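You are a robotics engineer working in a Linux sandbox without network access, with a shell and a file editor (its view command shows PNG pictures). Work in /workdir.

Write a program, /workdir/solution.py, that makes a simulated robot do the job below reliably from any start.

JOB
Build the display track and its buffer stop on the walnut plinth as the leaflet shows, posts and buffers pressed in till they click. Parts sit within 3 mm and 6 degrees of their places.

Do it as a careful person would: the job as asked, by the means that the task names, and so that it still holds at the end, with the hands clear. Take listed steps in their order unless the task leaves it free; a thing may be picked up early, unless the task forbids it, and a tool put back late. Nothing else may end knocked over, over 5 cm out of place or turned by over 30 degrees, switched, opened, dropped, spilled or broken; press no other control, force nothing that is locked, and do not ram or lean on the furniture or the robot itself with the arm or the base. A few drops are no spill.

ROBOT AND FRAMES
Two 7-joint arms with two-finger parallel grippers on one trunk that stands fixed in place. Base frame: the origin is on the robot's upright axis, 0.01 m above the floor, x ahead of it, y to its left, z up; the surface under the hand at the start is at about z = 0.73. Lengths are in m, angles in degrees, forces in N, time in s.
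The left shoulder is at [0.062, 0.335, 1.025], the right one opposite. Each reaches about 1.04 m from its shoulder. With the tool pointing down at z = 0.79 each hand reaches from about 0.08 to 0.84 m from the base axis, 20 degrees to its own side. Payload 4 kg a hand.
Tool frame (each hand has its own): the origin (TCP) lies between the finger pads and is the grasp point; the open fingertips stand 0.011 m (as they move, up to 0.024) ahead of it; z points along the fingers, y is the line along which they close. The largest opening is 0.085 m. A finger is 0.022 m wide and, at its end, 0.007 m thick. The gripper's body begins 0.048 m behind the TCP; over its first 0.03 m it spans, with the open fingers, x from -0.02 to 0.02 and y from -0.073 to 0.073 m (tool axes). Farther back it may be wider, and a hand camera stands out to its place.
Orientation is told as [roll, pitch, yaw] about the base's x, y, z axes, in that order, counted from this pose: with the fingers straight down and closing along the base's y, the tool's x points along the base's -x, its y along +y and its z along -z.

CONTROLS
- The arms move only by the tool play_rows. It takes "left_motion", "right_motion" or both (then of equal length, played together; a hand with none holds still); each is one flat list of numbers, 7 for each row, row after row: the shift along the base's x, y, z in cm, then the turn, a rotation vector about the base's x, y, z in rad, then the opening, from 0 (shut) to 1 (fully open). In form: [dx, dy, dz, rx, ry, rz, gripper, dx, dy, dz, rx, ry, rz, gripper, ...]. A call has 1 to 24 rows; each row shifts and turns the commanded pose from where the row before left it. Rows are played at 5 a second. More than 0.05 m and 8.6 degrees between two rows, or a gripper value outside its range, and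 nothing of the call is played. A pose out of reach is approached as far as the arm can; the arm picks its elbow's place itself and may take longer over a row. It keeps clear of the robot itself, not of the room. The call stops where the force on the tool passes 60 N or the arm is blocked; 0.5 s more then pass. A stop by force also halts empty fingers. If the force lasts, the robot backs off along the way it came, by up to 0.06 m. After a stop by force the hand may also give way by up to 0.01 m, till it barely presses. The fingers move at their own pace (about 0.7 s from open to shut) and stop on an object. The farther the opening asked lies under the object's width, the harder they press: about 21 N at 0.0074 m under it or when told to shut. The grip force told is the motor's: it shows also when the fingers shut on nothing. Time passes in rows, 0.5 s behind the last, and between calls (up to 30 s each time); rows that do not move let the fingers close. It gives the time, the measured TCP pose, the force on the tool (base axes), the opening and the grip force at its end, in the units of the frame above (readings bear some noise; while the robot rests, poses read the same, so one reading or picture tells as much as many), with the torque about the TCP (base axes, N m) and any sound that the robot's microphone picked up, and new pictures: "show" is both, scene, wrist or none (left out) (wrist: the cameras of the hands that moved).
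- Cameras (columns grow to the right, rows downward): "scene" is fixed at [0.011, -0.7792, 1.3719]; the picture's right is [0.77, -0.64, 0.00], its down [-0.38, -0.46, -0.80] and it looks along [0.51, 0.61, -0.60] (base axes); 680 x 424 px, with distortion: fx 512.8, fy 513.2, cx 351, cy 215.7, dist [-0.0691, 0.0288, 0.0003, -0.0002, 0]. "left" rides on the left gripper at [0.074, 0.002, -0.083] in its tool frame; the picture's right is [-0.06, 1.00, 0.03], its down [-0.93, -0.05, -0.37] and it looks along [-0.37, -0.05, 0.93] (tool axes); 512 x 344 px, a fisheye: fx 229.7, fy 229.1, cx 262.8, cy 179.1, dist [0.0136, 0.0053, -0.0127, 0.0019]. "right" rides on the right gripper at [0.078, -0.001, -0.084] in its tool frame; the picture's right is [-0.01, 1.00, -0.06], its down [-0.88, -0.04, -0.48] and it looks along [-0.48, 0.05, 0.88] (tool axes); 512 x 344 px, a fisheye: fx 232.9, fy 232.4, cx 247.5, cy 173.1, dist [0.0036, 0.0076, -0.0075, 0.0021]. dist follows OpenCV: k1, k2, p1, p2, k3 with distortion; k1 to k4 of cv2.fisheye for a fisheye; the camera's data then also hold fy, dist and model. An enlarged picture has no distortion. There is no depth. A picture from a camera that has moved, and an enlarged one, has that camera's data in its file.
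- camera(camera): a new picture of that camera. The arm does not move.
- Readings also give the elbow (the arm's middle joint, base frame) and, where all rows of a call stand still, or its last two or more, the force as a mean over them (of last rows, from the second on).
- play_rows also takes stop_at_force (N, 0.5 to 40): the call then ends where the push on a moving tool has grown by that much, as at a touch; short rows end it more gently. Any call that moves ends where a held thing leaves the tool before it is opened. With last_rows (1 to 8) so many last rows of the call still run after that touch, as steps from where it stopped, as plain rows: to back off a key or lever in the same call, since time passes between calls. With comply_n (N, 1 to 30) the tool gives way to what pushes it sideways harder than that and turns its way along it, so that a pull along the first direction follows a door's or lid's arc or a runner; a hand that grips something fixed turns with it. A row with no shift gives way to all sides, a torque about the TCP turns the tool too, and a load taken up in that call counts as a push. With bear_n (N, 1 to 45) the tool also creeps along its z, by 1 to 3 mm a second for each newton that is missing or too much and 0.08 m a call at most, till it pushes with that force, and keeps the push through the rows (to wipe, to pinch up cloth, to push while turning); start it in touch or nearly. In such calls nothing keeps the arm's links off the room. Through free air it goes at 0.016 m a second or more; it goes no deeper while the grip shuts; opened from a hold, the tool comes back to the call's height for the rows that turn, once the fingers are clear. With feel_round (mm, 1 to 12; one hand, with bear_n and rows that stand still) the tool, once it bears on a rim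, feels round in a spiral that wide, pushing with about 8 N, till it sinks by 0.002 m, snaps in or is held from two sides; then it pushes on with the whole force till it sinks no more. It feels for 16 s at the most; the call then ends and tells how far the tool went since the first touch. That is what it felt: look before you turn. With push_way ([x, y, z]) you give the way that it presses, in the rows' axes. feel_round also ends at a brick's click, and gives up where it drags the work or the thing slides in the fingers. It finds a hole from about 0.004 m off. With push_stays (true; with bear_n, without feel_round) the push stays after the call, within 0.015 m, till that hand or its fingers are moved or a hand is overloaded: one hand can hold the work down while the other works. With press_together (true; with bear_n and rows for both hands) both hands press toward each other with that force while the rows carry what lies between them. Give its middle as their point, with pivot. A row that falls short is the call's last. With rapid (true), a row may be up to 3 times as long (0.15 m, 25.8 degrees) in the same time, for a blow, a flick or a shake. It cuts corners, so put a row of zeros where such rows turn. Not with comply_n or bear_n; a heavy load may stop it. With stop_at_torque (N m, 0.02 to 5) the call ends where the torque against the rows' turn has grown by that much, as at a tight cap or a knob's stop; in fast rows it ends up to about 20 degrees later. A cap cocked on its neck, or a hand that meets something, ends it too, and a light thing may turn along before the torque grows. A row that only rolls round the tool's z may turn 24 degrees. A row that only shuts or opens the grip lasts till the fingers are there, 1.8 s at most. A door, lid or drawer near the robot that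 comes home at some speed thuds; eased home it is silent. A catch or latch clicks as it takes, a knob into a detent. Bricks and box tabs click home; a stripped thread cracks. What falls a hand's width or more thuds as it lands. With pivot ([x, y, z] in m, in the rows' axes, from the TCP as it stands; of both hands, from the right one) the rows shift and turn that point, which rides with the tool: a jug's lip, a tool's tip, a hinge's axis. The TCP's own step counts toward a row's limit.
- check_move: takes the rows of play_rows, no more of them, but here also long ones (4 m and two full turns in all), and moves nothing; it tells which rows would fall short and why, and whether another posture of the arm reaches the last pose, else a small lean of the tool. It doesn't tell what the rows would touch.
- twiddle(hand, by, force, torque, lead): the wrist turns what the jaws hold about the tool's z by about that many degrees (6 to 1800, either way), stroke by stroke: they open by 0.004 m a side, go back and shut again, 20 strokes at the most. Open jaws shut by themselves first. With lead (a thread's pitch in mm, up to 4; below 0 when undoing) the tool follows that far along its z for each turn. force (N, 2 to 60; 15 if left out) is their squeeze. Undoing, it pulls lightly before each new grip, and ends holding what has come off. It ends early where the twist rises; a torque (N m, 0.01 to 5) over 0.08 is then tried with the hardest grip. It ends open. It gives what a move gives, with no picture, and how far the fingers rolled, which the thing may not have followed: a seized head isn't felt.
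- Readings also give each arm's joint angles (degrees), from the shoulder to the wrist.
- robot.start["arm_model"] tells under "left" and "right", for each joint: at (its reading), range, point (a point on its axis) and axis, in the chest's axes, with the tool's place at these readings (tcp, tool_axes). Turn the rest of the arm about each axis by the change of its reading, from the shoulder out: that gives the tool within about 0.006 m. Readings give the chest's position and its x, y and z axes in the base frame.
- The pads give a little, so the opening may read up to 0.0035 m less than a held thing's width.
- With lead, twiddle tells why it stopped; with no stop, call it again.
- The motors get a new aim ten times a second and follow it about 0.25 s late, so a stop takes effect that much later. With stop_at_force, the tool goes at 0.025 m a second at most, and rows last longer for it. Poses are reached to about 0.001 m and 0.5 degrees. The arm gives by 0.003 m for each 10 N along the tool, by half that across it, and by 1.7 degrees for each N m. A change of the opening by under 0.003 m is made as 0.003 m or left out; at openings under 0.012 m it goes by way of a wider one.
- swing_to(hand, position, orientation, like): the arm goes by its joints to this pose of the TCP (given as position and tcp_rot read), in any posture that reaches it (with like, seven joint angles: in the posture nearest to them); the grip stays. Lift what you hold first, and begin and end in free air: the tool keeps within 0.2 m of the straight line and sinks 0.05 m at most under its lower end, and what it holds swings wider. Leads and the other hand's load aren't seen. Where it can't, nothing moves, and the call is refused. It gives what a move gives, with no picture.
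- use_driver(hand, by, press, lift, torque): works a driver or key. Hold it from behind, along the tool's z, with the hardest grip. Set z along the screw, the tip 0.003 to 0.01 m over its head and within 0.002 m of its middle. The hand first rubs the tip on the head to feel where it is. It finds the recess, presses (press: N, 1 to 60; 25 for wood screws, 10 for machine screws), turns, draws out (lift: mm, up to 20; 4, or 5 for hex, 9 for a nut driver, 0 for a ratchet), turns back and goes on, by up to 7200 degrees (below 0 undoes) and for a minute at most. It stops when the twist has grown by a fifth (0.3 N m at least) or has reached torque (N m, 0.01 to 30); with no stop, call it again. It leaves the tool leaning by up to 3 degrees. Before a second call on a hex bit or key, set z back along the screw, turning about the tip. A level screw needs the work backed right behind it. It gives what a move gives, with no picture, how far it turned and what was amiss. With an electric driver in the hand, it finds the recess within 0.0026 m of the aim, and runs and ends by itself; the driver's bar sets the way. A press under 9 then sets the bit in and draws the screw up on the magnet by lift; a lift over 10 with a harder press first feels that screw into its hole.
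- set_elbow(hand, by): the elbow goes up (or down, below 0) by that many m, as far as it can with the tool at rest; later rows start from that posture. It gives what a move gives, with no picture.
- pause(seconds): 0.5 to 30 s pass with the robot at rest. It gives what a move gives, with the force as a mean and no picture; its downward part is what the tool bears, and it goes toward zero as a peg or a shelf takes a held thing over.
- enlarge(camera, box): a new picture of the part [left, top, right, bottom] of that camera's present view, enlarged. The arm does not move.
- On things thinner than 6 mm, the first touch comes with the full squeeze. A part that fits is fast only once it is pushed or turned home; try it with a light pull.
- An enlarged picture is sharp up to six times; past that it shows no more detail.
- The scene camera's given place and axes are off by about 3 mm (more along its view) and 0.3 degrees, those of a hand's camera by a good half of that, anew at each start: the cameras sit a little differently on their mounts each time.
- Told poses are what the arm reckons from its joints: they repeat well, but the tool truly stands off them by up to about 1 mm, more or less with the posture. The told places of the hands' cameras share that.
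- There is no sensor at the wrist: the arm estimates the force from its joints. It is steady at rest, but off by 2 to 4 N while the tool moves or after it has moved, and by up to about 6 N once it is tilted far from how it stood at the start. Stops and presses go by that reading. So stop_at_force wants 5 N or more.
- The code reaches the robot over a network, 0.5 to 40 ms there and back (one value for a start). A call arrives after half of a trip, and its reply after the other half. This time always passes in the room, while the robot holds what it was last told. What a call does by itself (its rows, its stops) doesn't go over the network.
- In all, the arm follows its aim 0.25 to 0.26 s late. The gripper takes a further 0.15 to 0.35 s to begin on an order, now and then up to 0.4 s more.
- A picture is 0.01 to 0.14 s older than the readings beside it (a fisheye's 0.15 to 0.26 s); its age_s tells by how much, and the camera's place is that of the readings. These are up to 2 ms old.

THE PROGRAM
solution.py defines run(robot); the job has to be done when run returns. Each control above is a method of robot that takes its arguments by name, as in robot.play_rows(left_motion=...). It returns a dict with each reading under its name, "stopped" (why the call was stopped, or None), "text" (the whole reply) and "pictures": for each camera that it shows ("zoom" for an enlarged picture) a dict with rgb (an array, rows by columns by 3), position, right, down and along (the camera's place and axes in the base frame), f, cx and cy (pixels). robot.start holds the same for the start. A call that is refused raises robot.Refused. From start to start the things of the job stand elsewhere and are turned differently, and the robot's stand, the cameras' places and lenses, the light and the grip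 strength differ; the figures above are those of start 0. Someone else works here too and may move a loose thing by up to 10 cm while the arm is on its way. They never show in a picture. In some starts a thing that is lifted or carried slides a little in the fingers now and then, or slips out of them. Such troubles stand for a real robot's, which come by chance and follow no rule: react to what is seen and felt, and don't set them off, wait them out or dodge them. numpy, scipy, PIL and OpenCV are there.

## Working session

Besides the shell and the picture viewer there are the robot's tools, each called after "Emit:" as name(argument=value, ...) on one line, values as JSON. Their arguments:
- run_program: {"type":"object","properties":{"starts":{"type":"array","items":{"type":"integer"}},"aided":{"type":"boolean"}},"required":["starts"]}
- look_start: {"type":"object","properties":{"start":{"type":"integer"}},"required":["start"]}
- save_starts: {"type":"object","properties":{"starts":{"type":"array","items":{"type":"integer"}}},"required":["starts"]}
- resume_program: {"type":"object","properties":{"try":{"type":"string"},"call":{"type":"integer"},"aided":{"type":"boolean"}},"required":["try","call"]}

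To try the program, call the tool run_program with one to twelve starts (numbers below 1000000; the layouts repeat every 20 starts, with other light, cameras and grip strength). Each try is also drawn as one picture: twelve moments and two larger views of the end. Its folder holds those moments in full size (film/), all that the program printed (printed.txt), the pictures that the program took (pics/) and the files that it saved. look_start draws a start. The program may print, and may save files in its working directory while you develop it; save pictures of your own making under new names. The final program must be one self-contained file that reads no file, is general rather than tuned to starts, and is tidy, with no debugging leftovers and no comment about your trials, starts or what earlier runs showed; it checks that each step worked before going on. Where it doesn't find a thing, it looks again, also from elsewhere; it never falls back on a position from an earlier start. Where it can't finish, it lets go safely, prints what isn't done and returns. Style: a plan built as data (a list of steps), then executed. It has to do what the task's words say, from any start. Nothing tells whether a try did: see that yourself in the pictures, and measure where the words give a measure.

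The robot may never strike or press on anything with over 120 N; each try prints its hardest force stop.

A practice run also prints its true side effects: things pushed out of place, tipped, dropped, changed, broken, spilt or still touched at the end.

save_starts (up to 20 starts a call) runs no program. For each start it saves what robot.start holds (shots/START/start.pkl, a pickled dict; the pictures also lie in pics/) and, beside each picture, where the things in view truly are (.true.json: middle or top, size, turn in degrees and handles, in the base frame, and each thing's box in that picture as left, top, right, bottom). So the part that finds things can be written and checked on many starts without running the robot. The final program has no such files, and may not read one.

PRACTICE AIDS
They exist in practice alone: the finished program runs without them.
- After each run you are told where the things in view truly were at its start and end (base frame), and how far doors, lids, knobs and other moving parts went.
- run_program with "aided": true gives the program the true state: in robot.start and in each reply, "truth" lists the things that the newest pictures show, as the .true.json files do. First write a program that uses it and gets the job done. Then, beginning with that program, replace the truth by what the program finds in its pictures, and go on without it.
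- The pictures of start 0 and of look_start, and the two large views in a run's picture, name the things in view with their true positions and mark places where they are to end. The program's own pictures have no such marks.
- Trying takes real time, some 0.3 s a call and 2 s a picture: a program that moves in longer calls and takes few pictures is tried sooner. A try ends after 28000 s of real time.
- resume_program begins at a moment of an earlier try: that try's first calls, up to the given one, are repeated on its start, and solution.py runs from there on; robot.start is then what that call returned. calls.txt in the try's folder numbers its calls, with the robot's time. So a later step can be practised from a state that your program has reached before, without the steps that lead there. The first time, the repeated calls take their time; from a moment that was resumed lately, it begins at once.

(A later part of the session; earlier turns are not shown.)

```bash
cd /workdir && cat src/60_search.py src/65_scout.py
```

```text
# --------------------------------------------------------------------------
# Searching: where in a picture a kind of thing may lie
# --------------------------------------------------------------------------

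def resting(shape, up):
    """The pose of a shape that lies at the origin with that side up."""
    pose = turn(np.cross(up, Z) if up[2] > -1 else X, angle(up, Z))
    corners = apply(pose, shape.corners)
    low, high = corners.min(axis=0), corners.max(axis=0)
    return shifted(pose, -np.r_[(low + high)[:2] / 2, low[2]])


def stencil(shape, pose):
    """For a resting shape: points inside it, points round it, and its edges as seen from above."""
    above = apply(inverse(pose), 0.3 * Z)
    rim, tangents = shape.edges(above)
    tangents = tangents @ pose[:3, :3].T
    keep = thinned(np.flatnonzero(~shape.hides(rim, above, -0.05 * MM) & (np.abs(tangents[:, 2]) < 0.5)), 70)
    x, y, top = apply(pose, shape.corners).max(axis=0)
    sides = [(a, b) for a in (-1, 1) for b in (-0.8, -0.3, 0, 0.3, 0.8)]
    moat = [((x + 7 * MM) * a, (y + 7 * MM) * b, z) for a, b in sides + [side[::-1] for side in sides] for z in (0, top)]
    return apply(pose, shape.core()), np.array(moat), apply(pose, rim[keep]), tangents[keep]


class Chart:
    """A view laid flat on the table: the colour and the edge in each of its cells."""
    CELL, SIZE = 2 * MM, 600

    def __init__(self, view, table, known=()):
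        self.eye, self.height = view.eye, table.place[2]
        self.likelihood = lru_cache(maxsize=None)(self._likelihood)
        steps = (np.arange(self.SIZE) - self.SIZE / 2) * self.CELL
        self.grid = np.dstack([*np.meshgrid(self.eye[0] + steps, self.eye[1] + steps),
                               np.full((self.SIZE, self.SIZE), self.height)])
        screens = view.riders + [thing for thing in known if thing.kind not in TINTS]
        self.open = view.frames(self.grid) & ~self.covered_by(screens)
        self.outside = table.distance(self.grid - 40 * MM * Z)
        shades = np.log(view.sample(self.grid) + 8)
        bare = self.open & (self.outside < -20 * MM) & ~self.covered_by(known)
        shades -= commonest(shades[bare if bare.sum() > 500 else self.open])
        self.tints = np.dstack([shades.mean(axis=2), -np.diff(shades, axis=2)])
        slope = cv2.Scharr(shades, -1, 1, 0) / 32 + 1j * cv2.Scharr(shades, -1, 0, 1) / 32
        edges = (slope ** 2).sum(axis=2) * self.open
        edges /= np.abs(edges) + 0.07 ** 2
        self.edges = cv2.GaussianBlur(edges.real, (0, 0), 1) + 1j * cv2.GaussianBlur(edges.imag, (0, 0), 1)

    def zoom(self, heights):
        """Cells to a metre, for things that far above the table."""
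        drop = self.eye[2] - self.height
        return (drop / self.CELL / np.maximum(drop - heights, 5 * MM)).astype(np.float32)

    def read(self, layer, spots, offsets):
        """The layer's values where these offsets from each spot on the table are seen."""
        spots, offsets = (spots - self.eye).astype(np.float32), offsets.astype(np.float32)
        column, row = (np.clip((spots[:, k, None] + offsets[:, k]) * self.zoom(offsets[:, 2]) + (self.SIZE + 1) / 2,
                               0, self.SIZE - 1).astype(np.int32) for k in (0, 1))
        return layer.take(row * self.SIZE + column)

    def covered_by(self, things):
        mask = np.zeros((self.SIZE, self.SIZE), np.uint8)
        for corners in (apply(thing.pose, piece) for thing in things for piece in thing.shape.pieces):
            cells = (corners - self.eye)[:, :2] * self.zoom(corners[:, 2:] - self.height) + (self.SIZE + 1) / 2
            cv2.fillConvexPoly(mask, cv2.convexHull(cells.astype(np.int32)), 1)
        return cv2.dilate(mask, None) > 0

    def _likelihood(self, kind):
        mean, scatter = np.float32(TINTS[kind])
        return np.exp(-0.5 * (((self.tints - mean) / scatter) ** 2).sum(axis=2)) / np.prod(scatter)

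    def chance(self, kind, known):
        """How surely each cell's colour is that of a thing of that kind, other than the known ones."""
        total = 0.5 + self.likelihood(kind) + self.likelihood("table") + self.likelihood("trim") * (self.outside > -14 * MM)
        for other in TINTS.keys() & {thing.kind for thing in known}:
            total += 3 * self.likelihood(other) * self.covered_by([thing for thing in known if thing.kind == other])
        return np.pad((self.open * self.likelihood(kind) / total)[1:-1, 1:-1], 1)

    def candidates(self, kind, shape, count, known=(), reach=0.3):
        """The likeliest things of that kind lying flat on the table, each with its merit."""
        chance, found = self.chance(kind, known), []
        places = self.grid[::2, ::2][self.outside[::2, ::2] < 15 * MM]
        places = places[np.linalg.norm((places - self.eye)[:, :2], axis=1) < reach]
        for up in KINDS[kind].ups[:3 if KINDS[kind].turns is ANY else 2 + (kind == "beam")]:
            pose = resting(shape, up)
            core, moat, rim, tangents = stencil(shape, pose)
            breadth = max(3, int(0.7 * np.ptp(core[:, :2], axis=0).min() / self.CELL))
            promise = self.read(cv2.dilate(cv2.blur(chance, (breadth, breadth)), None), places, core.mean(axis=0)[None])
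            spots = thinned(places[promise[:, 0] > 0.3], 6000 // (1 + breadth // 20))
            pace = min(30, np.degrees(6 * MM / np.linalg.norm(rim[:, :2], axis=1).max()))
            for yaw in np.arange(0, 180 if KINDS[kind].spins is HALF else 360, pace):
                spin = turn(Z, yaw)
                merits = self.read(chance, spots, apply(spin, core)).mean(axis=1)
                best = np.argsort(-merits)[:1000]
                across = -(apply(spin, tangents) @ (1, -1j, 0)) ** 2
                edge = (self.read(self.edges, spots[best], apply(spin, rim)) @ across).real / len(rim)
                spill = self.read(chance, spots[best], apply(spin, moat))
                merits = (merits[best] * (1 - np.minimum(spill[:, ::2], spill[:, 1::2]).mean(axis=1)) ** 2) * edge
                found += [(merits[k], spots[best[k]], spin @ pose) for k in np.argsort(-merits)[:60]]
        found.sort(key=lambda entry: -entry[0])
        chosen = []
        while found and len(chosen) < count:
            merit, spot, pose = found[0]
            thing = Thing(kind, shape, shifted(pose, spot))
            chosen.append((thing, merit))
            gaps = thing.distance(np.array([entry[1] for entry in found]) + thing.middle - spot)
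            found = [entry for entry, gap in zip(found, gaps) if gap > 9 * MM]
        return chosen

    def trim(self, inward):
        """The places where wood gives way to the table's colour in that direction, with their weights."""
        trim, table = self.likelihood("trim"), self.likelihood("table")
        trim, table = (self.open * likelihood / (trim + table + 1) for likelihood in (trim, table))
        step = np.rint(2 * inward[1::-1]).astype(int)
        weights = np.roll(trim, step, (0, 1)) * np.roll(table, -step, (0, 1))
        return self.grid[weights > 0.2], weights[weights > 0.2]


def commonest(colours):
    """The colour round which most of the colours cluster."""
    colours = thinned(colours, 600)
    tints = np.column_stack([colours.mean(axis=1), np.diff(colours, axis=1)]) / TINTS["table"][1]
    near = np.linalg.norm(tints[:, None] - tints, axis=2) < 1.5
    return np.median(colours[near[near.sum(axis=1).argmax()]], axis=0)


def facing(plinth):
    """A frame at the plinth whose x points across it, away from the robot."""
    return frame(plinth.place) @ turn(Z, heading(plinth.pose[:3, 0]) % 180 - 90)


def find_table(charts, plinth):
    """The table, placed by the wooden trim along its front and along its right end."""
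    ahead = facing(plinth)
    ahead[2, 3] = charts[0].height
    trims = [[np.concatenate(column) for column in zip(*(chart.trim(ahead[:3, k]) for chart in charts))] for k in (0, 1)]
    options = []
    for yaw in np.arange(-14, 14, 0.25):
        pose, corner, total = ahead @ turn(Z, yaw), np.zeros(3), 0
        for k, (places, weights) in enumerate(trims):
            offsets = np.arange(80 * (k + 1), 700) * MM
            votes = np.histogram((pose[:3, 3] - places) @ pose[:3, k], offsets, weights=weights)[0]
            votes = np.convolve(votes, np.hanning(14), "same")
            corner[k], total = -offsets[votes.argmax()] - 8 * MM, total + votes.max()
        options.append((Thing("table", TABLE, pose @ frame(corner)), total))
    return best_fit(options)[0]


def find_plinth(views, rough_table):
    """The plinth and the kit's scale, from views of both hands."""
    def sized(plinth, scale, eye):
        """The plinth at another scale, but looking the same from the eye."""
        farther = scale * MM / plinth.shape.size - 1
        return Thing("plinth", plinth_shape(scale), shifted(plinth.pose, (plinth.place - eye) * farther))

    options = []
    for view in views:
        chart = Chart(view, rough_table)
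        guesses = [found for scale in np.arange(0.9, 1.17, 0.025)
                   for found in chart.candidates("plinth", plinth_shape(scale), 1, reach=0.6)]
        seen, _ = best_fit(fit(guess.at(turned(guess.pose, Z, spin)), [view], spread(6, np.array([0.3, 0.3, 1.5])))
                           for guess, _ in best_few(guesses) for spin in HALF)
        if seen:
            options += [fit(sized(seen, scale, view.eye), views, spread(2.5, 0.4)) for scale in np.arange(0.9, 1.11, 0.01)]
    plinth, score = best_fit(options)
    note("plinth", score)
    if score < 0.48:
        raise Setback("the plinth was not found")
    return plinth, plinth.shape.size / MM


def find_leaflet(views, table, known):
    """The leaflet, which stands along the back of the table, behind the first of the known things."""
    def fitted(scale, pose, doubt):
        return fit(Thing("leaflet", leaflet_shape(scale), pose), views, doubt * (1, 1, 0.1, 0.1, 0.1, 1), known)

    foot = TABLE.corners[:, 0].max() - leaflet_shape(1).corners[:, 0].max()
    middle = apply(inverse(table.pose), known[0].place)[1]
    leaflet, _ = best_fit(fitted(scale, table.pose @ frame((foot, middle + aside * MM, 0)), sliding(14, 1))
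                          for scale, aside in itertools.product((0.96, 1, 1.04), range(-90, 91, 30)))
    leaflet, score = best_fit(fitted(scale, leaflet.pose, sliding(6, 0.5)) for scale in np.arange(0.92, 1.09, 0.01))
    if score < 0.3:
        raise Setback("the leaflet was not found")
    note("leaflet", score, leaflet.shape.size, ps(inverse(table.pose) @ leaflet.pose))
    return leaflet


def draped(thing, eye, room):
    """The thing slid along the line of sight and tilted until it lies as low as the things under it allow."""
    ray, middle = (eye - thing.middle) / (eye - thing.middle)[2], thing.middle
    skin = apply(thing.pose, thing.shape.skin(4 * MM))
    lengthwise = np.linalg.svd((skin - middle) * (1, 1, 0), full_matrices=False)[2][0]
    tilts = [(pitch, roll) for pitch in (0, -4, 4, -9, 9, -16, 16, -25, 25) for roll in (0, -20, 20)]
    options = [(lift + 0.15 * (abs(pitch) + abs(roll)), lift, pitch, roll)
               for lift in range(-12, 90, 2) for pitch, roll in tilts]
    for _, lift, pitch, roll in sorted(options):
        tilt = turned(turned(frame(), lengthwise, roll, middle), np.cross(Z, lengthwise), pitch, middle)
        move = shifted(tilt, lift * MM * ray)
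        if room.gap_to(apply(move, skin), 0, -2 * MM) >= -2 * MM:
            return thing.at(shifted(move, MM * ray) @ thing.pose)
    return thing


def in_slot(guess, view, bench):
    """The guess in its stand, whichever way round fits the view better, and its score."""
    return best_fit(fit(guess.at(guess.pose @ turn(Z, spin)), [view], sliding(3, 1), bench.things()) for spin in HALF)


def identify(guess, views, bench, heaped):
    """The guess in whichever of its look-alike poses fits the views best, and its score.

    If heaped, it may lie on top of other things.
    """
    def evidence(option):
        """Of two poses that fit, the one that explains more edges is the better."""
        thing, score = option
        return (score - 0.25) * sum(probe(thing, view, MM, known).shares.sum() for view in views)

    kind, known, eye = KINDS[guess.kind], bench.things(), views[0].eye
    ray = (eye - guess.middle) / (eye - guess.middle)[2]
    nearest = max(kind.ups, key=lambda up: guess.pose[2, :3] @ up)
    ahead = turn(Z, heading((guess.pose @ inverse(resting(guess.shape, nearest)))[:3, 0]))
    options = [fit(guess, views, kind.doubt(3, 7), known, ahead[:3, :3])] if views[1:] else []
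    for up in kind.ups:
        for spin in NONE if kind.round and abs(up[2]) == 1 else kind.turns:
            flat = guess.at(frame(bench.height * Z) @ ahead @ turn(Z, spin) @ resting(guess.shape, up))
            flat.pose = shifted(flat.pose, guess.middle - flat.middle + (flat.middle - guess.middle)[2] * ray)
            sunk = -Room(known).gap_to(apply(flat.pose, flat.shape.skin(4 * MM)), 0, -7 * MM)
            if sunk < 7 * MM:
                options.append(fit(flat, views, kind.doubt(0.7, 1), known, ahead[:3, :3]))
            if sunk > 2 * MM and heaped:
                options.append(fit(draped(flat, eye, bench.room()), views, kind.doubt(3, 7), known, ahead[:3, :3]))
    options = [fit(thing, views, kind.doubt(1 + heaped, 2 + 3 * heaped) * 0.7, known, ahead[:3, :3])
               for thing, _ in sorted(options, key=evidence)[-3:]]
    thing, score = max(options, key=evidence, default=(guess, 0))
    in_sight = max(view.shows(apply(thing.pose, thing.shape.core()), known).mean() for view in views)
    return thing, score * min(1, 0.3 + in_sight)


# --------------------------------------------------------------------------
# Moving about and finding things
# --------------------------------------------------------------------------

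ROUGH_TABLE = Thing("table", Shape().block((300, 760), (-400, 400), (-200, 0)), frame((0, 0, 0.735)))
OVERVIEWS = [(0.38, 0.22, 15), (0.42, 0.16, 25), (0.34, 0.3, 5)]
CALIBRATION_POSES = [(0, 0.09, 0.08, 0, -20, 20), (-0.02, 0.07, 0.09, -25, 0, 100),
                     (-0.02, 0.09, 0.09, 15, 0, 100), (-0.04, 0.07, 0.11, 0, -10, 170)]
SEARCH_SPOTS = [(0.12, 0), (0.14, -0.31), (0.36, -0.31), (0.14, 0.33), (0.36, 0.33), (0.28, 0), (0.25, 0.55)]
POOR_FIT, FAIR_FIT, GOOD_FIT, SURE_FIT = 0.33, 0.37, 0.45, 0.54
SIGHT_LINES = np.array([(0.03, 0, 0.33), (-0.1, 0.1, 0.27), (-0.1, -0.1, 0.27), (0.1, 0.05, 0.25), (-0.16, 0, 0.22)])


class Scout:
    """Moves both arms through free air, and keeps the bench up to date with what their cameras find."""

    def __init__(self, robot):
        self.arms = [Arm(robot, hand) for hand in HANDS]
        self.bench = None

    def other(self, arm):
        return self.arms[arm is self.arms[0]]

    def room_for(self, arm):
        other = self.other(arm)
        return self.bench.room(extra=other.body(other.pose, other.width) + other.carried(other.pose))

    def follow_route(self, arm, goal):
        arm.aim = shifted(arm.aim, arm.pose[:3, 3] - arm.aim[:3, 3])
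        poses = next(filter(arm.can_follow, itertools.islice(routes(arm, self.room_for(arm), goal), 12)), None)
        return poses is not None and arm.move(*poses) and np.all(np.less(apart(arm.pose, goal), (5 * MM, 2.5)))

    def travel(self, arm, goal):
        """Brings the tool to the goal; where no route does, the arm takes a new posture high up first."""
        if self.follow_route(arm, goal):
            return
        note("NO ROUTE", arm.hand, ps(arm.pose), ps(goal))
        high = frame((0.4, 0.3 * arm.side, self.bench.height + 0.26))
        waits = [frame(high[:3, 3], arm.aim[:3, :3]), *(high @ turn(Z, yaw * arm.side) @ FINGERS_DOWN for yaw in (0, 150))]
        if any(self.follow_route(arm, wait) for wait in waits):
            arm.swing(waits[-1])
            if self.follow_route(arm, goal):
                return
        arm.snags.append(goal)
        raise Setback(f"the {arm.hand} hand has no free way")

    def park(self, arm):
        goal = frame((0.32, 0.5 * arm.side, self.bench.height + 0.24)) @ turn(Z, 90 * arm.side) @ FINGERS_DOWN
        if apart(arm.pose, goal)[0] > 20 * MM:
            self.travel(arm, goal)

    def go_look(self, target, offset):
        arm, tool = plan_vantage(self.arms, self.bench.room(), target, offset)
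        self.park(self.other(arm))
        self.travel(arm, tool)
        arm.set_jaws(FULL_OPENING)
        return arm

    def lay_out(self, plinth, scale, views):
        bench = Bench(plinth, scale)
        rough = ROUGH_TABLE.at(frame(bench.height * Z))
        bench.table = find_table([Chart(view, rough, [plinth]) for view in views], plinth)
        bench.fixtures["leaflet"] = find_leaflet(views, bench.table, [plinth])
        self.bench = bench

    def get_bearings(self, x, y, lean):
        """Finds the plinth, the table and the leaflet, and sets both cameras true on the plinth."""
        for arm in self.arms:
            arm.swing(frame((x, y * arm.side, 1.06)) @ turn(Y, -lean) @ FINGERS_DOWN)
        views, close_ups = [arm.look() for arm in self.arms], []
        self.lay_out(*find_plinth(views, ROUGH_TABLE), views)
        centre = facing(self.bench.plinth)
        for arm in self.arms:
            self.park(self.other(arm))
            half = apply(centre, np.array([(x, y * arm.side, 0) for x in (-0.08, 0.08) for y in (-0.05, 0.18)]))
            for x, y, z, roll, pitch, yaw in CALIBRATION_POSES:
                wish = (centre @ frame((x, y * arm.side, z)) @ turn(X, roll * arm.side) @ turn(Y, pitch)
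                        @ turn(Z, yaw * arm.side) @ FINGERS_DOWN)
                with suppress(Setback):
                    self.travel(arm, within_reach(arm, self.bench.room(), wish, half.mean(axis=0)))
                    close_ups.append(arm.look(half))
        self.lay_out(*calibrate(self.bench.plinth, self.bench.scale, close_ups), views)
        return views

    def scan(self, target, offset, thorough):
        """Looks at a place and notes the missing things that are there.

        A thorough scan also tries things lying on top of others, and takes a second look at doubtful ones.
        """
        bench = self.bench
        arm = self.go_look(target, offset)
        view = arm.look()
        chart, doubtful = Chart(view, bench.table, bench.things()), []
        for kind in KINDS:
            for guess, slotted in self.guesses(kind, chart):
                if bench.missing()[kind] and self.in_sight(guess, view):
                    close_up = arm.look(around(guess.corners, 15 * MM))
                    thing, score = (in_slot(guess, close_up, bench) if slotted
                                    else identify(guess, [close_up], bench, thorough))
                    judge(self, guess, slotted, view, close_up, thing, score)
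                    if score > GOOD_FIT and slotted or score > SURE_FIT and thing.corners[:, 2].min() < bench.height + 2 * MM:
                        bench.add(thing)
                    elif score > POOR_FIT and thorough:
                        doubtful.append((thing, score, close_up))
        for guess, _, close_up in best_few(doubtful):
            if bench.missing()[guess.kind]:
                self.confirm(guess, close_up)
        return view

    def guesses(self, kind, chart):
        """Where missing things of a kind may be: in their stand, or where the chart suggests."""
        bench = self.bench
        yield from ((slot, True) for slot in bench.slots(kind))
        if bench.missing()[kind]:
            found = chart.candidates(kind, bench.shapes[kind], bench.missing()[kind] + 2, bench.things())
            yield from ((guess, False) for guess, merit in found if merit > 0.08)

    def in_sight(self, guess, view):
        alike = [thing for thing in self.bench.things() if thing.kind in (guess.kind, "leaflet")]
        return (view.frames(guess.corners).all() and angle(view.eye - guess.middle, Z) < 50
                and view.shows(apply(guess.pose, guess.shape.core()), alike).mean() > 0.6)

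    def confirm(self, guess, first):
        """Takes a second look at a doubtful thing from another side, and notes it if it is there."""
        lines = SIGHT_LINES[1:] @ self.bench.table.pose[:3, :3].T
        line = min(lines, key=lambda line: abs(angle(line, first.eye - guess.middle) - 35))
        arm = self.go_look(guess.middle, 0.85 * line)
        views = [first, arm.look(around(guess.corners, 15 * MM))]
        thing, score = identify(guess, views, self.bench, True)
        judge(self, guess, 2, first, views[1], thing, score)
        if score > GOOD_FIT:
            self.bench.add(thing)

    def search(self, done, spots=None, lines=SIGHT_LINES, thorough=True):
        """Looks at the spots, or else all over the work place, from one side after another until done."""
        spots = spots or [self.bench.spot(*spot) for spot in SEARCH_SPOTS]
        views = []
        for line, spot in itertools.product(lines, spots):
            if not done():
                with suppress(Setback):
                    views.append(self.scan(spot, self.bench.table.pose[:3, :3] @ line, thorough))
        return views

    def survey(self):
        """Finds the plinth and what lies round it."""
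        for overview in OVERVIEWS:
            with suppress(Setback):
                views = self.get_bearings(*overview)
                views += self.search(lambda: not self.bench.missing(), lines=SIGHT_LINES[:2], thorough=False)
                self.bench.fixtures["leaflet"] = find_leaflet(views, self.bench.table, [self.bench.plinth])
                return
        raise Setback("the plinth was not found")

    def find_parts(self, kind):
        """The loose parts of a kind. A lost one is sought where it was last seen; everywhere, if no other is left."""
        bench = self.bench

        def parts():
            return [part for part in bench.loose if part.kind == kind]

        if bench.missing()[kind] and kind in bench.last_seen:
            self.search(lambda: not bench.missing()[kind], [bench.last_seen[kind]], SIGHT_LINES[:3])
        if not parts():
            self.search(parts, lines=SIGHT_LINES[:1])
        if not parts():
            bench.loose, bench.fixtures = [], {"leaflet": bench.fixtures["leaflet"]}
            self.search(lambda: not bench.missing())
        if not parts():
            raise Setback(f"no {kind} was found")
        return parts()

    def find_work(self):
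        """Finds the plinth again, with all that is built on it."""
        bench = self.bench
        for line in SIGHT_LINES[:3]:
            arm, work = self.go_look(bench.plinth.place, line), bench.work()
            options = [fit(work, [arm.look(around(work.corners, 20 * MM))], sliding(6, 2), bench.loose)]
            if options[0][1] < SURE_FIT:
                chart = Chart(arm.look(), bench.table, [*bench.fixtures.values(), *bench.loose])
                for guess, _ in chart.candidates("plinth", bench.plinth.shape, 3):
                    view = arm.look(around(guess.corners, 30 * MM))
                    options += [fit(work.at(guess.pose @ turn(Z, spin)), [view], sliding(10, 3), bench.loose) for spin in HALF]
            work, score = best_fit(options)
            if score > GOOD_FIT:
                bench.plinth.pose = work.pose
                return
        raise Setback("the plinth was not found")
```

```bash
cd /workdir && cat mk.sh res.sh tr.sh dev/e6.py dev/ed.py; wc dev/trace.py dev/dbg.py
```

```text
#!/bin/sh
cd /workdir; cat src/*.py dev/trace.py dev/e6.py "$@" > solution.py; python3 -c "import solution"
#!/bin/sh
# res.sh RUNDIR STATE NSTEPS [extra python before]
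cat > /tmp/res.py <<X
def run(robot):
    B,steps=resumed(robot,'$1',$2)
    try:
        ${4:-pass}
        for s in steps[:$3]: B.complete(s)
        B.retire()
    except Exception as e: note(traceback.format_exc()); print("CRASH",repr(e)[:200])
    pickle.dump(LOG,open('seen.pkl','wb'))
X
/workdir/mk.sh /tmp/res.py
#!/bin/sh
# tr.sh RUN [from-regex] [nlines] : outline ; with V=1 all lines
f=/workdir/runs/$1/trace.txt
if [ -n "$V" ]; then awk -v p="${2:-STEP}" '$0~p{q=1} q' $f | grep -vE '^lined' | sed -E 's/ +/ /g; s/\[ /[/g; s/(\.[0-9])[0-9]{3,}/\1/g; s/stop_at_force/saf/; s/stopped: //; s/the commanded pose now lies/cmd/' | head -${3:-60} | cut -c1-${W:-150}
else awk -v p="${2:-STEP}" '$0~p{q=1} q' $f | grep -vE '^(  #|lined|cal|leaflet|plinth)' | awk '/^  fit/{if($3<0.55) printf "[%s %s %s] ",$1,$2,$3; next} /^missing/{printf "m%.1f ",$2; next} /^seen/{printf "(short %s off %s) ",$(NF-2),$NF; next} /^STEP/{printf "\n"} {printf "%s | ",$0}' | sed -E 's/ +/ /g; s/\[ /[/g; s/ missing \{\}//; s/([0-9]{3})\.[0-9]*/\1/g' | head -${3:-60} | cut -c1-${W:-900}; echo; fi


LOG=[]
def pack(v): return (v.picture,v.mount.offset,v.riders[0].pose)
def judge(B,guess,slotted,view,close,thing,score):
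    thing=thing or guess
    if score>.3: note(f'J {guess.kind} slot{int(slotted)} score {score:.2f} at {thing.middle*1000} up {thing.pose[2,:3]} n{len(LOG)}')
    if B.bench.built or B.bench.last_seen or score>.33: LOG.append(dict(kind=guess.kind,pose=guess.pose,slotted=slotted,view=pack(view),close=pack(close),known=[(x.kind,x.pose,x.shape.size*1000) for x in B.bench.things()],table=B.bench.table.pose))
def plan_note(t,parts,seat):
    if t is None: return note('PLAN none',[ps(p.pose) for p in parts])
    lean=lambda T:round(angle(T[:3,2],-Z))
    note(f'PLAN {t.part.kind} at {t.part.middle*1000} up {t.part.pose[2,:3]} {t.pick.arm.hand} lean {lean(t.pick.tool(t.part.pose))} c{t.pick.cost:.0f} -> {t.put.arm.hand} lean {lean(t.put.tool(seat if t.stopover is None else t.stopover))} c{t.put.cost:.0f}','' if t.meeting is None else f'MEET {t.meeting[:3,3]*1000}','' if t.stopover is None else f'STOP {ps(t.stopover)}')
class suppress:
    def __init__(s,*a): pass
    def __enter__(s): pass
    def __exit__(s,t,e,tb):
        if t is Setback: note('suppressed',e); return True
import builtins
def print(*a): note('PRINT',*a); builtins.print(*a)
def quietly(f):
    def g(*a,**k):
        old=QUIET[0]; QUIET[0]=True
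        try: return f(*a,**k)
        finally: QUIET[0]=old
    return g
Scout.scan=quietly(Scout.scan); Scout.survey=quietly(Scout.survey)
STATES=[]
def state(B,tag):
    b=B.bench; P=lambda t:(t.kind,t.pose.copy(),t.shape.size*1000)
    STATES.append(dict(tag=tag,call=_N[0],plinth=P(b.plinth),height=b.height,upright=b.upright,table=b.table.pose,fixtures=[P(t) for t in b.fixtures.values()],loose=[P(t) for t in b.loose],built={n:P(t) for n,t in b.built.items()},last=dict(b.last_seen),
        arms=[dict(offset=a.mount.offset,aim=a.aim,jaws=a.jaws,snags=list(a.snags),reading={k:v for k,v in a.reading.items() if k!='pictures'}) for a in B.arms]))
    pickle.dump((START[0],STATES),open('states.pkl','wb'))
_attempt=Builder.attempt
def attempt(B,step):
    note(f'STEP {step.name} call {_N[0]} state {len(STATES)} cpu {time.process_time():.0f} missing {dict(B.bench.missing())}'); state(B,step.name); CUR[0]=step
    return _attempt(B,step)
Builder.attempt=attempt
_find=Scout.find_parts
def find_parts(B,kind):
    n=_N[0]; r=_find(B,kind)
    if _N[0]!=n: note('FOUND state',len(STATES)); state(B,CUR[0].name)
    return r
Scout.find_parts=find_parts
START=[None]; CUR=[None]
_run=run
def run(robot):
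    START[0]=robot.start
    try: _run(Spy(robot))
    except Exception as e: note(traceback.format_exc()); print("CRASH",repr(e)[:200])
    pickle.dump(LOG,open('seen.pkl','wb'))
def restore(B,S):
    SH=lambda k,s:(leaflet_shape(s) if k=='leaflet' else b.shapes[k])
    k,P,s=S['plinth']; b=B.bench=Bench(Thing(k,plinth_shape(s),P),s); T=lambda e:Thing(e[0],SH(e[0],e[2]),e[1])
    b.height,b.upright,b.table=S['height'],S['upright'],Thing('table',TABLE,S['table'])
    b.fixtures={e[0]:T(e) for e in S['fixtures']}; b.loose=[T(e) for e in S['loose']]; b.built={n:T(e) for n,e in S['built'].items()}; b.last_seen=S['last']
    for a,e in zip(B.arms,S['arms']):
        a.mount.offset,a.mount.doubt,a.aim,a.jaws,a.snags,a.reading=e['offset'],.7*MM,e['aim'],e['jaws'],e['snags'],e['reading']
    return b
def resumed(robot,d,n):
    start,states=pickle.load(open(f'/workdir/runs/{d}/states.pkl','rb')); S=states[n]
    r=Spy(robot); r.start=START[0]=start; B=Builder(r); restore(B,S); _N[0]=S['call']
    return B,PLAN[[s.name for s in PLAN].index(S['tag']):]
def sub(f,a,b):
    import glob
    f,=glob.glob(f'/workdir/src/{f}*'); s=open(f).read(); assert s.count(a)==1,(f,s.count(a),a); open(f,'w').write(s.replace(a,b))
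def between(f,a,b,new):
    import glob
    f,=glob.glob(f'/workdir/src/{f}*'); s=open(f).read(); assert s.count(a)==1,(f,s.count(a),a); i=s.index(a); j=s.index(b,i+1) if b else len(s); open(f,'w').write(s[:i]+new+s[j:])
  41  187 2510 dev/trace.py
  63  235 4015 dev/dbg.py
 104  422 6525 total
```

```bash
cd /workdir && ls runs | tail -12; cat dev/trace.py; V=1 W=170 ./tr.sh 015_start100 "STEP buffer 1" 60
```

```text
012_start16
012_start2
012_start4
012_start5
012_start6
013_start100
013_start101
013_start103
013_start107
014_start100
015_start100
016_start100

import pickle,time,traceback,os
np.set_printoptions(precision=2,suppress=True,linewidth=200)
_L=open('trace.txt','w'); _N=[0,0]
import builtins
def note(*a): builtins.print(*a,file=_L,flush=True)
def ps(T): return f"{T[:3,3]*1000} {Rotation.from_matrix(T[:3,:3]).as_euler('xyz',degrees=True)}"
class Spy:
    def __init__(s,r): s._r=r; s.start=r.start; s.Refused=r.Refused; s.truth=r.start.get('truth')
    def __getattr__(s,n):
        def f(**k):
            r=getattr(s._r,n)(**k); _N[0]+=1
            if r.get('truth'): s.truth=r['truth']
            if n in('play_rows','swing_to','pause'):
                for h in HANDS:
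                    if h+'_motion' in k or k.get('hand')==h:
                        m=np.array(k.get(h+'_motion',[0]*7)).reshape(-1,7); o={a:b for a,b in k.items() if 'motion' not in a and n=='play_rows'}
                        extra=[l for l in r['text'].split('\n') if l.strip() and not l.startswith(('left_','right_','chest','time_s')) and 'joints allow' not in l]
                        note(f"  #{_N[0]} t{r['time_s']:.0f} {h[0]} n{len(m)} d{m[:,:3].sum(0)*10} {o or ''} -> {np.array(r[h+'_position'])*1000} F{np.array(r[h+'_contact_force'])} w{r[h+'_gripper_width']*1000:.1f} g{r[h+'_grip_force']} J7 {r[h+'_joint angles'][6]} | {' '.join(extra).replace('the force on the tool changed by as much as was asked; the commanded pose now lies on the row','FORCE')[:330]}")
            elif n=='check_move' and 'fall short' in r['text']: note('  check:',r['text'][:300])
            return r
        return f
def draw(things,v,others=(),label=''):
    im=v.picture['rgb'][:,:,::-1].copy()
    for t in things:
        p=probe(t,v,1.2*MM,[o for o in others if o is not t])
        if not len(p.points): continue
        w=p.match(np.zeros(len(p.points)),.3*MM)[1]
        for u,a in zip(v.project(p.points),w):
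            cv2.circle(im,tuple(int(c*16) for c in u),12,(0,int(255*min(1,2*a)),int(255*min(1,2-2*a))) if a>.25 else (255,0,255),-1,cv2.LINE_AA,4)
    cv2.putText(im,label,(3,14),0,.5,(0,0,0),3); cv2.putText(im,label,(3,14),0,.5,(0,255,255),1)
    return im
_fit=fit
def fit(thing,views,doubt,others=(),axes=np.eye(3)):
    t,sc=_fit(thing,views,doubt,others,axes)
    if not QUIET[0]:
        _N[1]+=1; d=step_between(thing.pose,t.pose)
        note(f"  fit{_N[1]} {thing.kind} {sc:.2f} moved {d[:3]*1000} {np.degrees(d[3:])}")
        cv2.imwrite(f'f{_N[1]:03d}.jpg',draw([t],views[-1],others,f'{_N[1]} {thing.kind} {sc:.2f}'),[1,92])
    return t,sc
QUIET=[False]
STEP buffer 1 call 444 state 9 cpu 26 missing {}
PLAN buffer at [440.8 -335.93 737.33] up [0.98 0. 0.19] right lean 11 c4 -> right lean 0 c2 
 #446 t646 l n24 d[-128.8 743. 97.6] -> [319.4 499.9 967.5] F[-0.2 -0.4 0.9] w22.5 g0.0 J7 124.3 | 
 #447 t646 l n1 d[0. 0. 0.] -> [319.5 499.6 967.6] F[-0.3 -0.2 0.8] w22.5 g0.1 J7 124.3 | 
 #448 t648 r n4 d[0. 0. 0.] -> [320.6 -499.2 968.4] F[0.2 0.3 0.6] w35.3 g0.0 J7 111.6 | 
 #450 t651 r n15 d[115.28 163.31 -166.9 ] -> [436.4 -335.3 801.5] F[0.3 0.4 0.2] w35.3 g0.1 J7 -9.4 | 
 fit88 buffer 0.75 moved [-0.16 2.13 0.68] [0.1 0.26 0.52]
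 #452 t652 r n2 d[-2.73 1.97 -14. ] -> [433.5 -333.4 788. ] F[1.4 0.5 0.2] w35.3 g0.1 J7 -9.7 | 
 #453 t654 r n1 d[-6.07 -0.47 -29.95] {'saf': 8} -> [428. -333.8 757.8] F[1.2 0. 1.2] w35.3 g0.0 J7 -10.1 | 
 #454 t656 r n5 d[0. 0. 0.] -> [428. -333.9 757.9] F[1.2 0.1 1.2] w20.4 g70.8 J7 -10.1 | 
 #455 t658 r n6 d[0. 0. 45.] -> [427.7 -333.8 803.7] F[0.4 2.4 -0.3] w20.4 g70.7 J7 -8.8 | 
 #457 t663 r n23 d[91.22 125.3 44.36] -> [518.6 -208.9 847.6] F[0.7 1.6 2.2] w20.4 g70.4 J7 -107.2 | 
 #458 t665 l n4 d[0. 0. 0.] -> [319.6 499.6 967.6] F[0.4 -0.4 0.2] w0.0 g51.7 J7 124.3 | 
 #460 t669 l n18 d[204.67 -469.24 -156.47] -> [524.4 31.1 810.5] F[-0.9 0.6 0.5] w0.0 g51.3 J7 57.0 | 
 #461 t670 l n2 d[-0.13 -0.74 -20.37] -> [524.7 30.8 790. ] F[-1.6 0.5 0.4] w0.0 g51.8 J7 57.4 | 
 #462 t672 l n7 d[0. 0. -12.] -> [525.3 30.5 785.9] F[-4.8 2.8 14.1] w0.0 g60.7 J7 57.4 | 
 fit89 buffer 0.60 moved [-0.44 -0.28 0.66] [0.01 0. 0.28]
 fit90 buffer 0.61 moved [-0.52 -0.57 1.16] [-0.08 0.01 0.39]
 fit91 work 0.57 moved [-1.45 -0.87 -1.12] [-0.18 0.15 -0.17]
 fit92 work 0.56 moved [-1.47 -0.88 -1.1 ] [-0.18 0.16 -0.17]
 fit93 beam 0.90 moved [-0.12 0.18 0.08] [0.61 0.09 0.01]
 #464 t673 r n4 d[-1.18 -0.28 -18.42] -> [517.3 -209.6 829. ] F[1.5 0.2 2.1] w20.4 g70.6 J7 -106.7 | 
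 fit94 buffer 0.68 moved [-0.05 0.23 0.08] [0.07 -0.01 -0.18]
 fit95 work 0.63 moved [-0.14 0.15 -1.03] [-0.2 0.17 -0.02]
 fit96 beam 0.85 moved [-0.07 -0.02 0.29] [0.18 0.01 0.04]
 #466 t674 r n2 d[-0.43 -2.2 1.06] -> [516.3 -211.2 830.6] F[1.7 0.7 1.3] w20.4 g71.0 J7 -106.6 | 
 #467 t675 r n2 d[0.25 -2.58 -0.55] -> [517.5 -214.3 829.8] F[1.1 1.2 1.5] w20.4 g71.0 J7 -106.2 | 
 #468 t677 r n8 d[-2.45 -15.12 -0.09] {'saf': 7} -> [516.1 -220. 830.7] F[0.2 0.7 3.3] w20.4 g71.0 J7 -105.6 | stopped in row 6 (right hand): FORCE's line, as far along a
missing 5.3
 #469 t679 r n7 d[-2.14 -13.2 -0.08] {'saf': 20.0} -> [514.2 -231.1 830.9] F[1.1 4.4 2.2] w20.4 g70.5 J7 -103.9 | 
missing -5.8
 #470 t680 r n4 d[0. 0. 0.] -> [514.6 -233.2 830.2] F[1.2 0.8 0.8] w28.8 g0.1 J7 -103.6 | 
 #471 t682 r n6 d[-0.17 -0.05 45. ] -> [513.8 -232.8 875. ] F[0.4 -0.4 0.2] w28.8 g0.1 J7 -104.5 | 
 #472 t684 l n6 d[-0. 0. 45.] -> [525.6 30.2 830.9] F[-0.3 0.2 0. ] w0.0 g51.6 J7 57.2 | 
 fit97 work 0.13 moved [2.96 4.36 0.25] [-0.15 0.15 -0.61]
 fit98 work 0.43 moved [-0.21 -11.81 0.04] [0.28 0.26 -0.46]
 fit99 beam 0.88 moved [-0.24 -0.25 0.47] [0.34 -0.27 -1.38]
 fit100 buffer 0.25 moved [0.21 0.16 0.39] [-0.23 0.04 0.11]
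 fit101 buffer 0.32 moved [1.15 -3.34 2.26] [1.89 -0.24 -2.77]
 #475 t688 l n18 d[-205.6 469.8 137.6] -> [320.5 500.1 968.3] F[-0.6 -0.3 0.4] w0.0 g51.8 J7 125.5 | 
 #477 t694 r n24 d[-23.48 1.52 46.59] -> [490.2 -230.5 920.2] F[1.4 0.8 -1.2] w28.8 g0.0 J7 30.7 | 
 #478 t698 r n20 d[-17.61 1.14 34.94] -> [472.3 -228.6 954.2] F[1.6 -0.4 -1.1] w28.8 g0.2 J7 132.6 | 
 #479 t701 r n6 d[0. 0. 0.] -> [472.4 -228.5 954.2] F[1.6 -0.2 -1. ] w85.3 g0.1 J7 132.6 | 
 fit102 work 0.39 moved [-1.82 -0.27 0.08] [0.25 0.26 0.59]
 fit103 work 0.40 moved [-1.98 -0.31 0.12] [0.23 0.24 0.65]
 fit104 beam 0.90 moved [0.09 -0.03 -0.06] [0.18 -0.14 -0.76]
 fit105 buffer 0.22 moved [2.39 -2.25 -0.24] [0.41 -0.06 -0.6 ]
 fit106 buffer 0.30 moved [1.21 -2.84 0.83] [1.5 -0.25 -4.77]
 #482 t706 r n24 d[32.27 17.98 27.99] -> [503.4 -211.4 983.5] F[1.2 -0.6 0. ] w85.3 g0.0 J7 -6.7 | 
 #483 t710 r n18 d[21.51 11.98 18.66] -> [524.6 -201. 1001.9] F[1. 0.8 0.6] w85.3 g0.0 J7 -108.1 | 
 fit107 work 0.49 moved [1.48 0.04 0.21] [0.47 0.06 -0.54]
 fit108 work 0.49 moved [1.71 0.05 0.13] [0.52 0. -0.6 ]
 fit109 beam 0.52 moved [0.03 -0.3 -0.32] [-0.29 0.19 0.48]
 fit110 buffer 0.24 moved [2.52 -2.03 -0.07] [0.23 -0.04 0.1 ]
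 fit111 buffer 0.25 moved [2.67 -2.15 0.7 ] [0.17 -0.03 0.37]
PRINT buffer 1: the buffer is not in its seat
 #485 t712 l n1 d[0. 0. 0.] -> [320.4 500.1 968.2] F[-0.6 0.3 0.5] w0.0 g51.7 J7 125.5 | 
 #486 t712 r n1 d[0. 0. 0.] -> [524.6 -200.9 1002. ] F[1.1 0.6 0.7] w85.3 g0.0 J7 -108.1 | 
 #488 t714 r n6 d[-4.62 132.09 -15.89] -> [519.4 -68.9 986.2] F[1.3 2.2 0. ] w85.3 g0.2 J7 -121.1 | 
 fit112 work 0.65 moved [-0.22 -0.95 -0.96] [-0.15 0.01 0.04]
```

```bash
cd /workdir && V=1 W=160 ./tr.sh 016_start100 "bear_n" 36; ls runs | head -40 | tr '\n' ' '; ls dev
```

```text
 #462 t672 l n7 d[0. 0. -4.] {'bear_n': 25, 'push_stays': True} -> [525.3 30.4 786. ] F[-6.8 5. 24.5] w0.0 g60.5 J7 56.7 | 
 fit2 buffer 0.58 moved [-0.51 0.44 1.42] [-0.33 0.05 1.48]
 fit3 buffer 0.61 moved [-0.62 0.06 2.09] [-0.34 0.05 1.75]
 fit4 work 0.62 moved [-0.99 -0.18 0.04] [0.02 0.05 -0.21]
 fit5 beam 0.91 moved [-0.07 -0.1 0.3 ] [0.28 -0.09 0.1 ]
 #464 t673 r n4 d[-0.49 -0.9 -18.06] -> [518.2 -207.8 829.6] F[0.9 0.7 1.4] w20.4 g71.0 J7 -107.7 | 
 fit6 buffer 0.67 moved [0.45 -0.3 -0.5 ] [0.24 -0.04 0.07]
 fit7 work 0.64 moved [-0.02 -0.17 0.18] [-0. 0.11 0.02]
 fit8 beam 0.85 moved [-0.05 -0.06 0.17] [0.13 0.03 0.01]
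 #466 t674 r n2 d[-0.89 -3.74 0.63] -> [516.9 -211.5 830.1] F[1.2 1.2 0.8] w20.4 g70.6 J7 -107.2 | 
 #467 t675 r n2 d[0.09 -2.01 0.11] -> [517.4 -213. 830.5] F[1.1 1.4 0.8] w20.4 g70.4 J7 -107.0 | 
 #468 t677 r n9 d[-2.59 -16.01 -0.1 ] {'saf': 7} -> [516.1 -219.4 831.4] F[0.7 1.2 2.5] w20.4 g70.3 J7 -106.1 | stopped in row 7 (right hand): FORCE's line, as 
missing 5.5
 #469 t679 r n7 d[-2.17 -13.42 -0.08] {'saf': 20.0} -> [515.4 -226.2 834.6] F[1.2 10.8 6.7] w20.4 g70.8 J7 -105.0 | 
missing -1.2
 #470 t680 r n2 d[0. 0. 0.] -> [515.4 -226.6 834.8] F[1.4 10. 7.8] w20.4 g70.4 J7 -105.1 | 
 fit9 buffer 0.50 moved [0.13 -0.09 -0.03] [-0.01 0. -0.16]
 fit10 buffer 0.50 moved [0.13 -0.09 -0.03] [-0.01 0. -0.17]
 fit11 buffer 0.50 moved [0.13 -0.08 -0.04] [0.01 0. -0.17]
 fit12 work 0.23 moved [0.14 -0.21 -0.19] [-0.18 0.15 -0.07]
 fit13 work 0.24 moved [-2.05 -9.56 -0.29] [-0.28 -0.06 0.25]
PRINT buffer 1: the plinth is no longer where it was
 #472 t681 l n1 d[0. 0. 0.] -> [525.9 29.3 786. ] F[-5.5 3.4 23.6] w0.0 g60.7 J7 56.7 | 
 #473 t683 l n7 d[0. 0. 45.] -> [524.5 30.7 817. ] F[0.5 1. -0.1] w0.0 g51.6 J7 56.2 | 
 #474 t684 r n1 d[0. 0. 0.] -> [515.7 -228.7 833.9] F[0.9 7. 7.8] w20.4 g70.5 J7 -105.2 | 
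 #475 t686 r n7 d[0. 0. 45.] -> [514.4 -232.9 875. ] F[0.2 0.5 -0.1] w20.4 g70.6 J7 -105.6 | 
 #477 t690 l n18 d[-204.5 469.3 151.5] -> [319.7 499.2 968.8] F[-1.2 -0.4 1.1] w0.0 g52.5 J7 124.9 | 
 #479 t695 r n24 d[-64.18 194.73 -44.55] -> [449.6 -38.3 829. ] F[0.4 0.4 1.5] w20.4 g70.9 J7 15.5 | 
 #480 t699 r n18 d[-42.79 129.82 -29.7 ] -> [406.9 91.6 798.4] F[2.5 0.4 0.9] w20.4 g70.0 J7 109.2 | 
 #481 t703 r n18 d[0.54 0.04 -52.64] {'saf': 6} -> [406.7 91.3 756.6] F[0.1 1.4 1.3] w20.4 g71.1 J7 107.7 | stopped in row 17 (right hand): FORCE's line, as far
 #482 t705 r n4 d[0. 0. 0.] -> [406.7 91.3 756.7] F[0.4 1.6 1. ] w34.9 g0.0 J7 107.7 | 
 #483 t707 r n6 d[-0.22 -0.57 45. ] -> [406.2 91.3 801.4] F[1.4 0. -0.8] w34.9 g0.1 J7 109.8 | 
 #485 t710 r n12 d[175.91 -209.25 179.13] -> [581.5 -118. 980.2] F[0.7 1.6 1.1] w34.9 g0.0 J7 138.7 | 
 #486 t712 r n6 d[0. 0. 0.] -> [581.5 -117.9 980.2] F[0.7 1.7 1. ] w85.3 g0.0 J7 138.7 | 
 fit14 work 0.49 moved [-1.93 -7.05 -0.79] [-0.09 -0.08 -0.18]
 fit15 work 0.49 moved [-3.25 -2.97 -0.69] [-0.1 -0.04 0.26]
002_start3 004_start3 005_start3 006_start11 006_start25 006_start3 007_start0 007_start10 007_start14 007_start16 007_start17 007_start2 007_start4 007_start6 007_start7 008_start1 009_start1 009_start6 009_start8 009_start9 010_start1 010_start12 010_start13 010_start17 010_start18 010_start6 010_start8 010_start9 011_start0 011_start1 011_start2 011_start3 011_start4 011_start5 011_start6 011_start7 012_start10 012_start11 012_start14 012_start16 aid.py
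data.pkl
dbg.py
e1.py
e2.py
e3.py
e4.py
e5.py
e6.py
ed.py
mkdata.py
t_ident.py
t_plan.py
tables.pkl
trace.py
xlib.py
```

```bash
cd /workdir && for r in 007_* ; do :; done; cd runs; for d in 006_* 007_* 009_* 010_*; do f=$d/trace.txt; [ -f $f ] && echo "$d: $(awk '/STEP buffer 1/{q=1} q' $f | grep -E "^missing|snap|^STEP" | sed -E 's/.*#[0-9]+ t[0-9]+ (.) (n[0-9]+) d\[([^]]*)\].*w([0-9.]+) g([0-9.]+).*snap.*/SNAP(\2 w\4 g\5)/; s/missing (-?[0-9]+\.[0-9]).*/m\1/; s/STEP (\w+ ?[0-9]?).*/<\1>/' | tr '\n' ' ' | cut -c1-260)"; done
```

```text
009_start1: 
009_start6: 
009_start8: 
009_start9: 
010_start1: 
010_start12: 
010_start13: 
010_start17: 
010_start18: 
010_start6: 
010_start8: 
010_start9: 
```

```bash
cd /workdir/runs; ls 007_start0 006_start3 | head -20 | tr '\n' ' '; for d in 005_* 006_* 007_*; do echo "$d $(grep -c snap $d/printed.txt) $(wc -l < $d/printed.txt)"; done; ls 007_start0/*.txt
```

```text
006_start3: calls.txt film film.png log.pkl pics printed.txt solution.py  007_start0: calls.txt film film.png log.pkl pics printed.txt solution.py 005_start3 0 147
006_start11 0 9
006_start25 0 9
006_start3 0 9
007_start0 0 0
007_start10 0 0
007_start14 0 0
007_start16 0 0
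007_start17 0 0
007_start2 0 0
007_start4 0 0
007_start6 0 0
007_start7 0 0
007_start0/calls.txt
007_start0/printed.txt
```

```bash
cd /workdir/runs; grep -l snap */*.txt | head -20; grep -h -i -B3 -A1 "snap" 008_start1/*.txt 009_start1/*.txt 010_start1/*.txt 2>/dev/null | cut -c1-170 | sed -E 's/ +/ /g' | tail -30
```

```text
008_start1/trace.txt
009_start6/trace.txt
009_start8/trace.txt
010_start17/trace.txt
010_start6/trace.txt
015_start100/trace.txt
lined [-0.25 -0.24 -0.59 1.17 -1.17 0.24]
 #270 t382 r n3 d[ 0.25 0.24 -0.41] -> [513.9 -76. 818.8] F[-1. 0.4 0.4] w11.6 g70.7 J7 39.0 | right joints allow a turn about the tool's z of: [290.0, -150.0]
lined [-0.25 -0.24 0.41 1.17 -1.17 0.24]
 #271 t385 r n9 d[ 0.26 0.24 -13.56] {'stop_at_force': 7} -> [514. -75.5 808.3] F[-1.4 -0.8 5.7] w11.6 g70.6 J7 38.6 | right joints allow a turn about the tool's z 
short [-0.16 0.26 0.06 -0.54 -1.53 1.99]
--
short [ 0.13 0.31 8. 1.44 -1.04 4.41]
 #299 t426 r n12 d[ -0.11 -0.32 -18. ] {'stop_at_force': 15} -> [416.4 -96.5 813.7] F[-0.2 0.8 -5.2] w11.6 g70.9 J7 26.8 | right joints allow a turn about the tool's 
short [ 0.23 0.21 6.4 1.44 -1.04 2.66]
 #300 t428 r n11 d[ -0.21 -0.22 -16.4 ] {'stop_at_force': 15} -> [416.7 -96.5 807.8] F[-1.2 0.3 -1.2] w11.6 g70.4 J7 26.4 | right joints allow a turn about the tool's 
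short [ 0.53 0.21 0.5 -0.63 0.3 -0.85]
```

```bash
cd /workdir/runs; for d in 008_start1 009_start6 009_start8 010_start17 010_start6; do echo "== $d"; grep -h "snap" $d/trace.txt | sed -E 's/ +/ /g; s/\| .*heard/| heard/' | cut -c1-150; done; grep -n -i "buffer" 010_start6/trace.txt | head -8 | cut -c1-120
```

```text
== 008_start1
 #271 t385 r n9 d[ 0.26 0.24 -13.56] {'stop_at_force': 7} -> [514. -75.5 808.3] F[-1.4 -0.8 5.7] w11.6 g70.6 J7 38.6 | heard: snap
 #300 t428 r n11 d[ -0.21 -0.22 -16.4 ] {'stop_at_force': 15} -> [416.7 -96.5 807.8] F[-1.2 0.3 -1.2] w11.6 g70.4 J7 26.4 | heard: snap stopped in row
== 009_start6
 #150 t235 r n2 d[0. 0. 0.] {'bear_n': 8, 'feel_round': 2, 'push_way': [0.0031449516533016064, 0.004182440529785745, -0.9999863081414228]} -> [551.2 -
 #186 t292 r n5 d[0. 0. 0.] -> [561.7 -43.4 834.6] F[ 1.5 -2.4 0.6] w29.5 g24.6 J7 135.4 | heard: snap
 #223 t346 r n5 d[0. 0. 0.] -> [506.2 -48.5 835.4] F[ 0.4 -1.5 2. ] w29.5 g24.9 J7 130.1 | heard: snap
== 009_start8
 #83 t118 r n2 d[0. 0. 0.] {'bear_n': 30, 'feel_round': 2, 'push_way': [0.0005613471252235374, 0.005276838181117928, -0.999985919834982]} -> [606.8 -8
 #108 t160 r n2 d[0. 0. 0.] {'bear_n': 30, 'feel_round': 2, 'push_way': [0.0016474828407415686, 0.0031553684342914817, -0.9999936647050984]} -> [506.3
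 #188 t296 r n4 d[0. 0. 0.] -> [583.2 4.8 832. ] F[-0.3 -3.2 0.1] w30.4 g6.1 J7 138.9 | heard: snap
== 010_start17
 #221 t336 r n11 d[ 0. 0. -20.] {'stop_at_force': 30} -> [643.5 6.8 815.2] F[-6.8 -2.4 20.5] w11.2 g96.6 J7 67.6 | heard: snap
 #243 t373 r n11 d[ 0. 0. -20.] {'stop_at_force': 30} -> [549.7 -16.8 815.1] F[-6.2 -3.6 25. ] w11.2 g96.6 J7 55.9 | heard: snap
== 010_start6
 #214 t292 r n15 d[ 0. 0. -28.] {'stop_at_force': 20} -> [581.8 -62.4 848.3] F[ 0.5 -0.7 1.8] w0.0 g18.4 J7 -78.1 | heard: snap stopped in row 11 (rig
```

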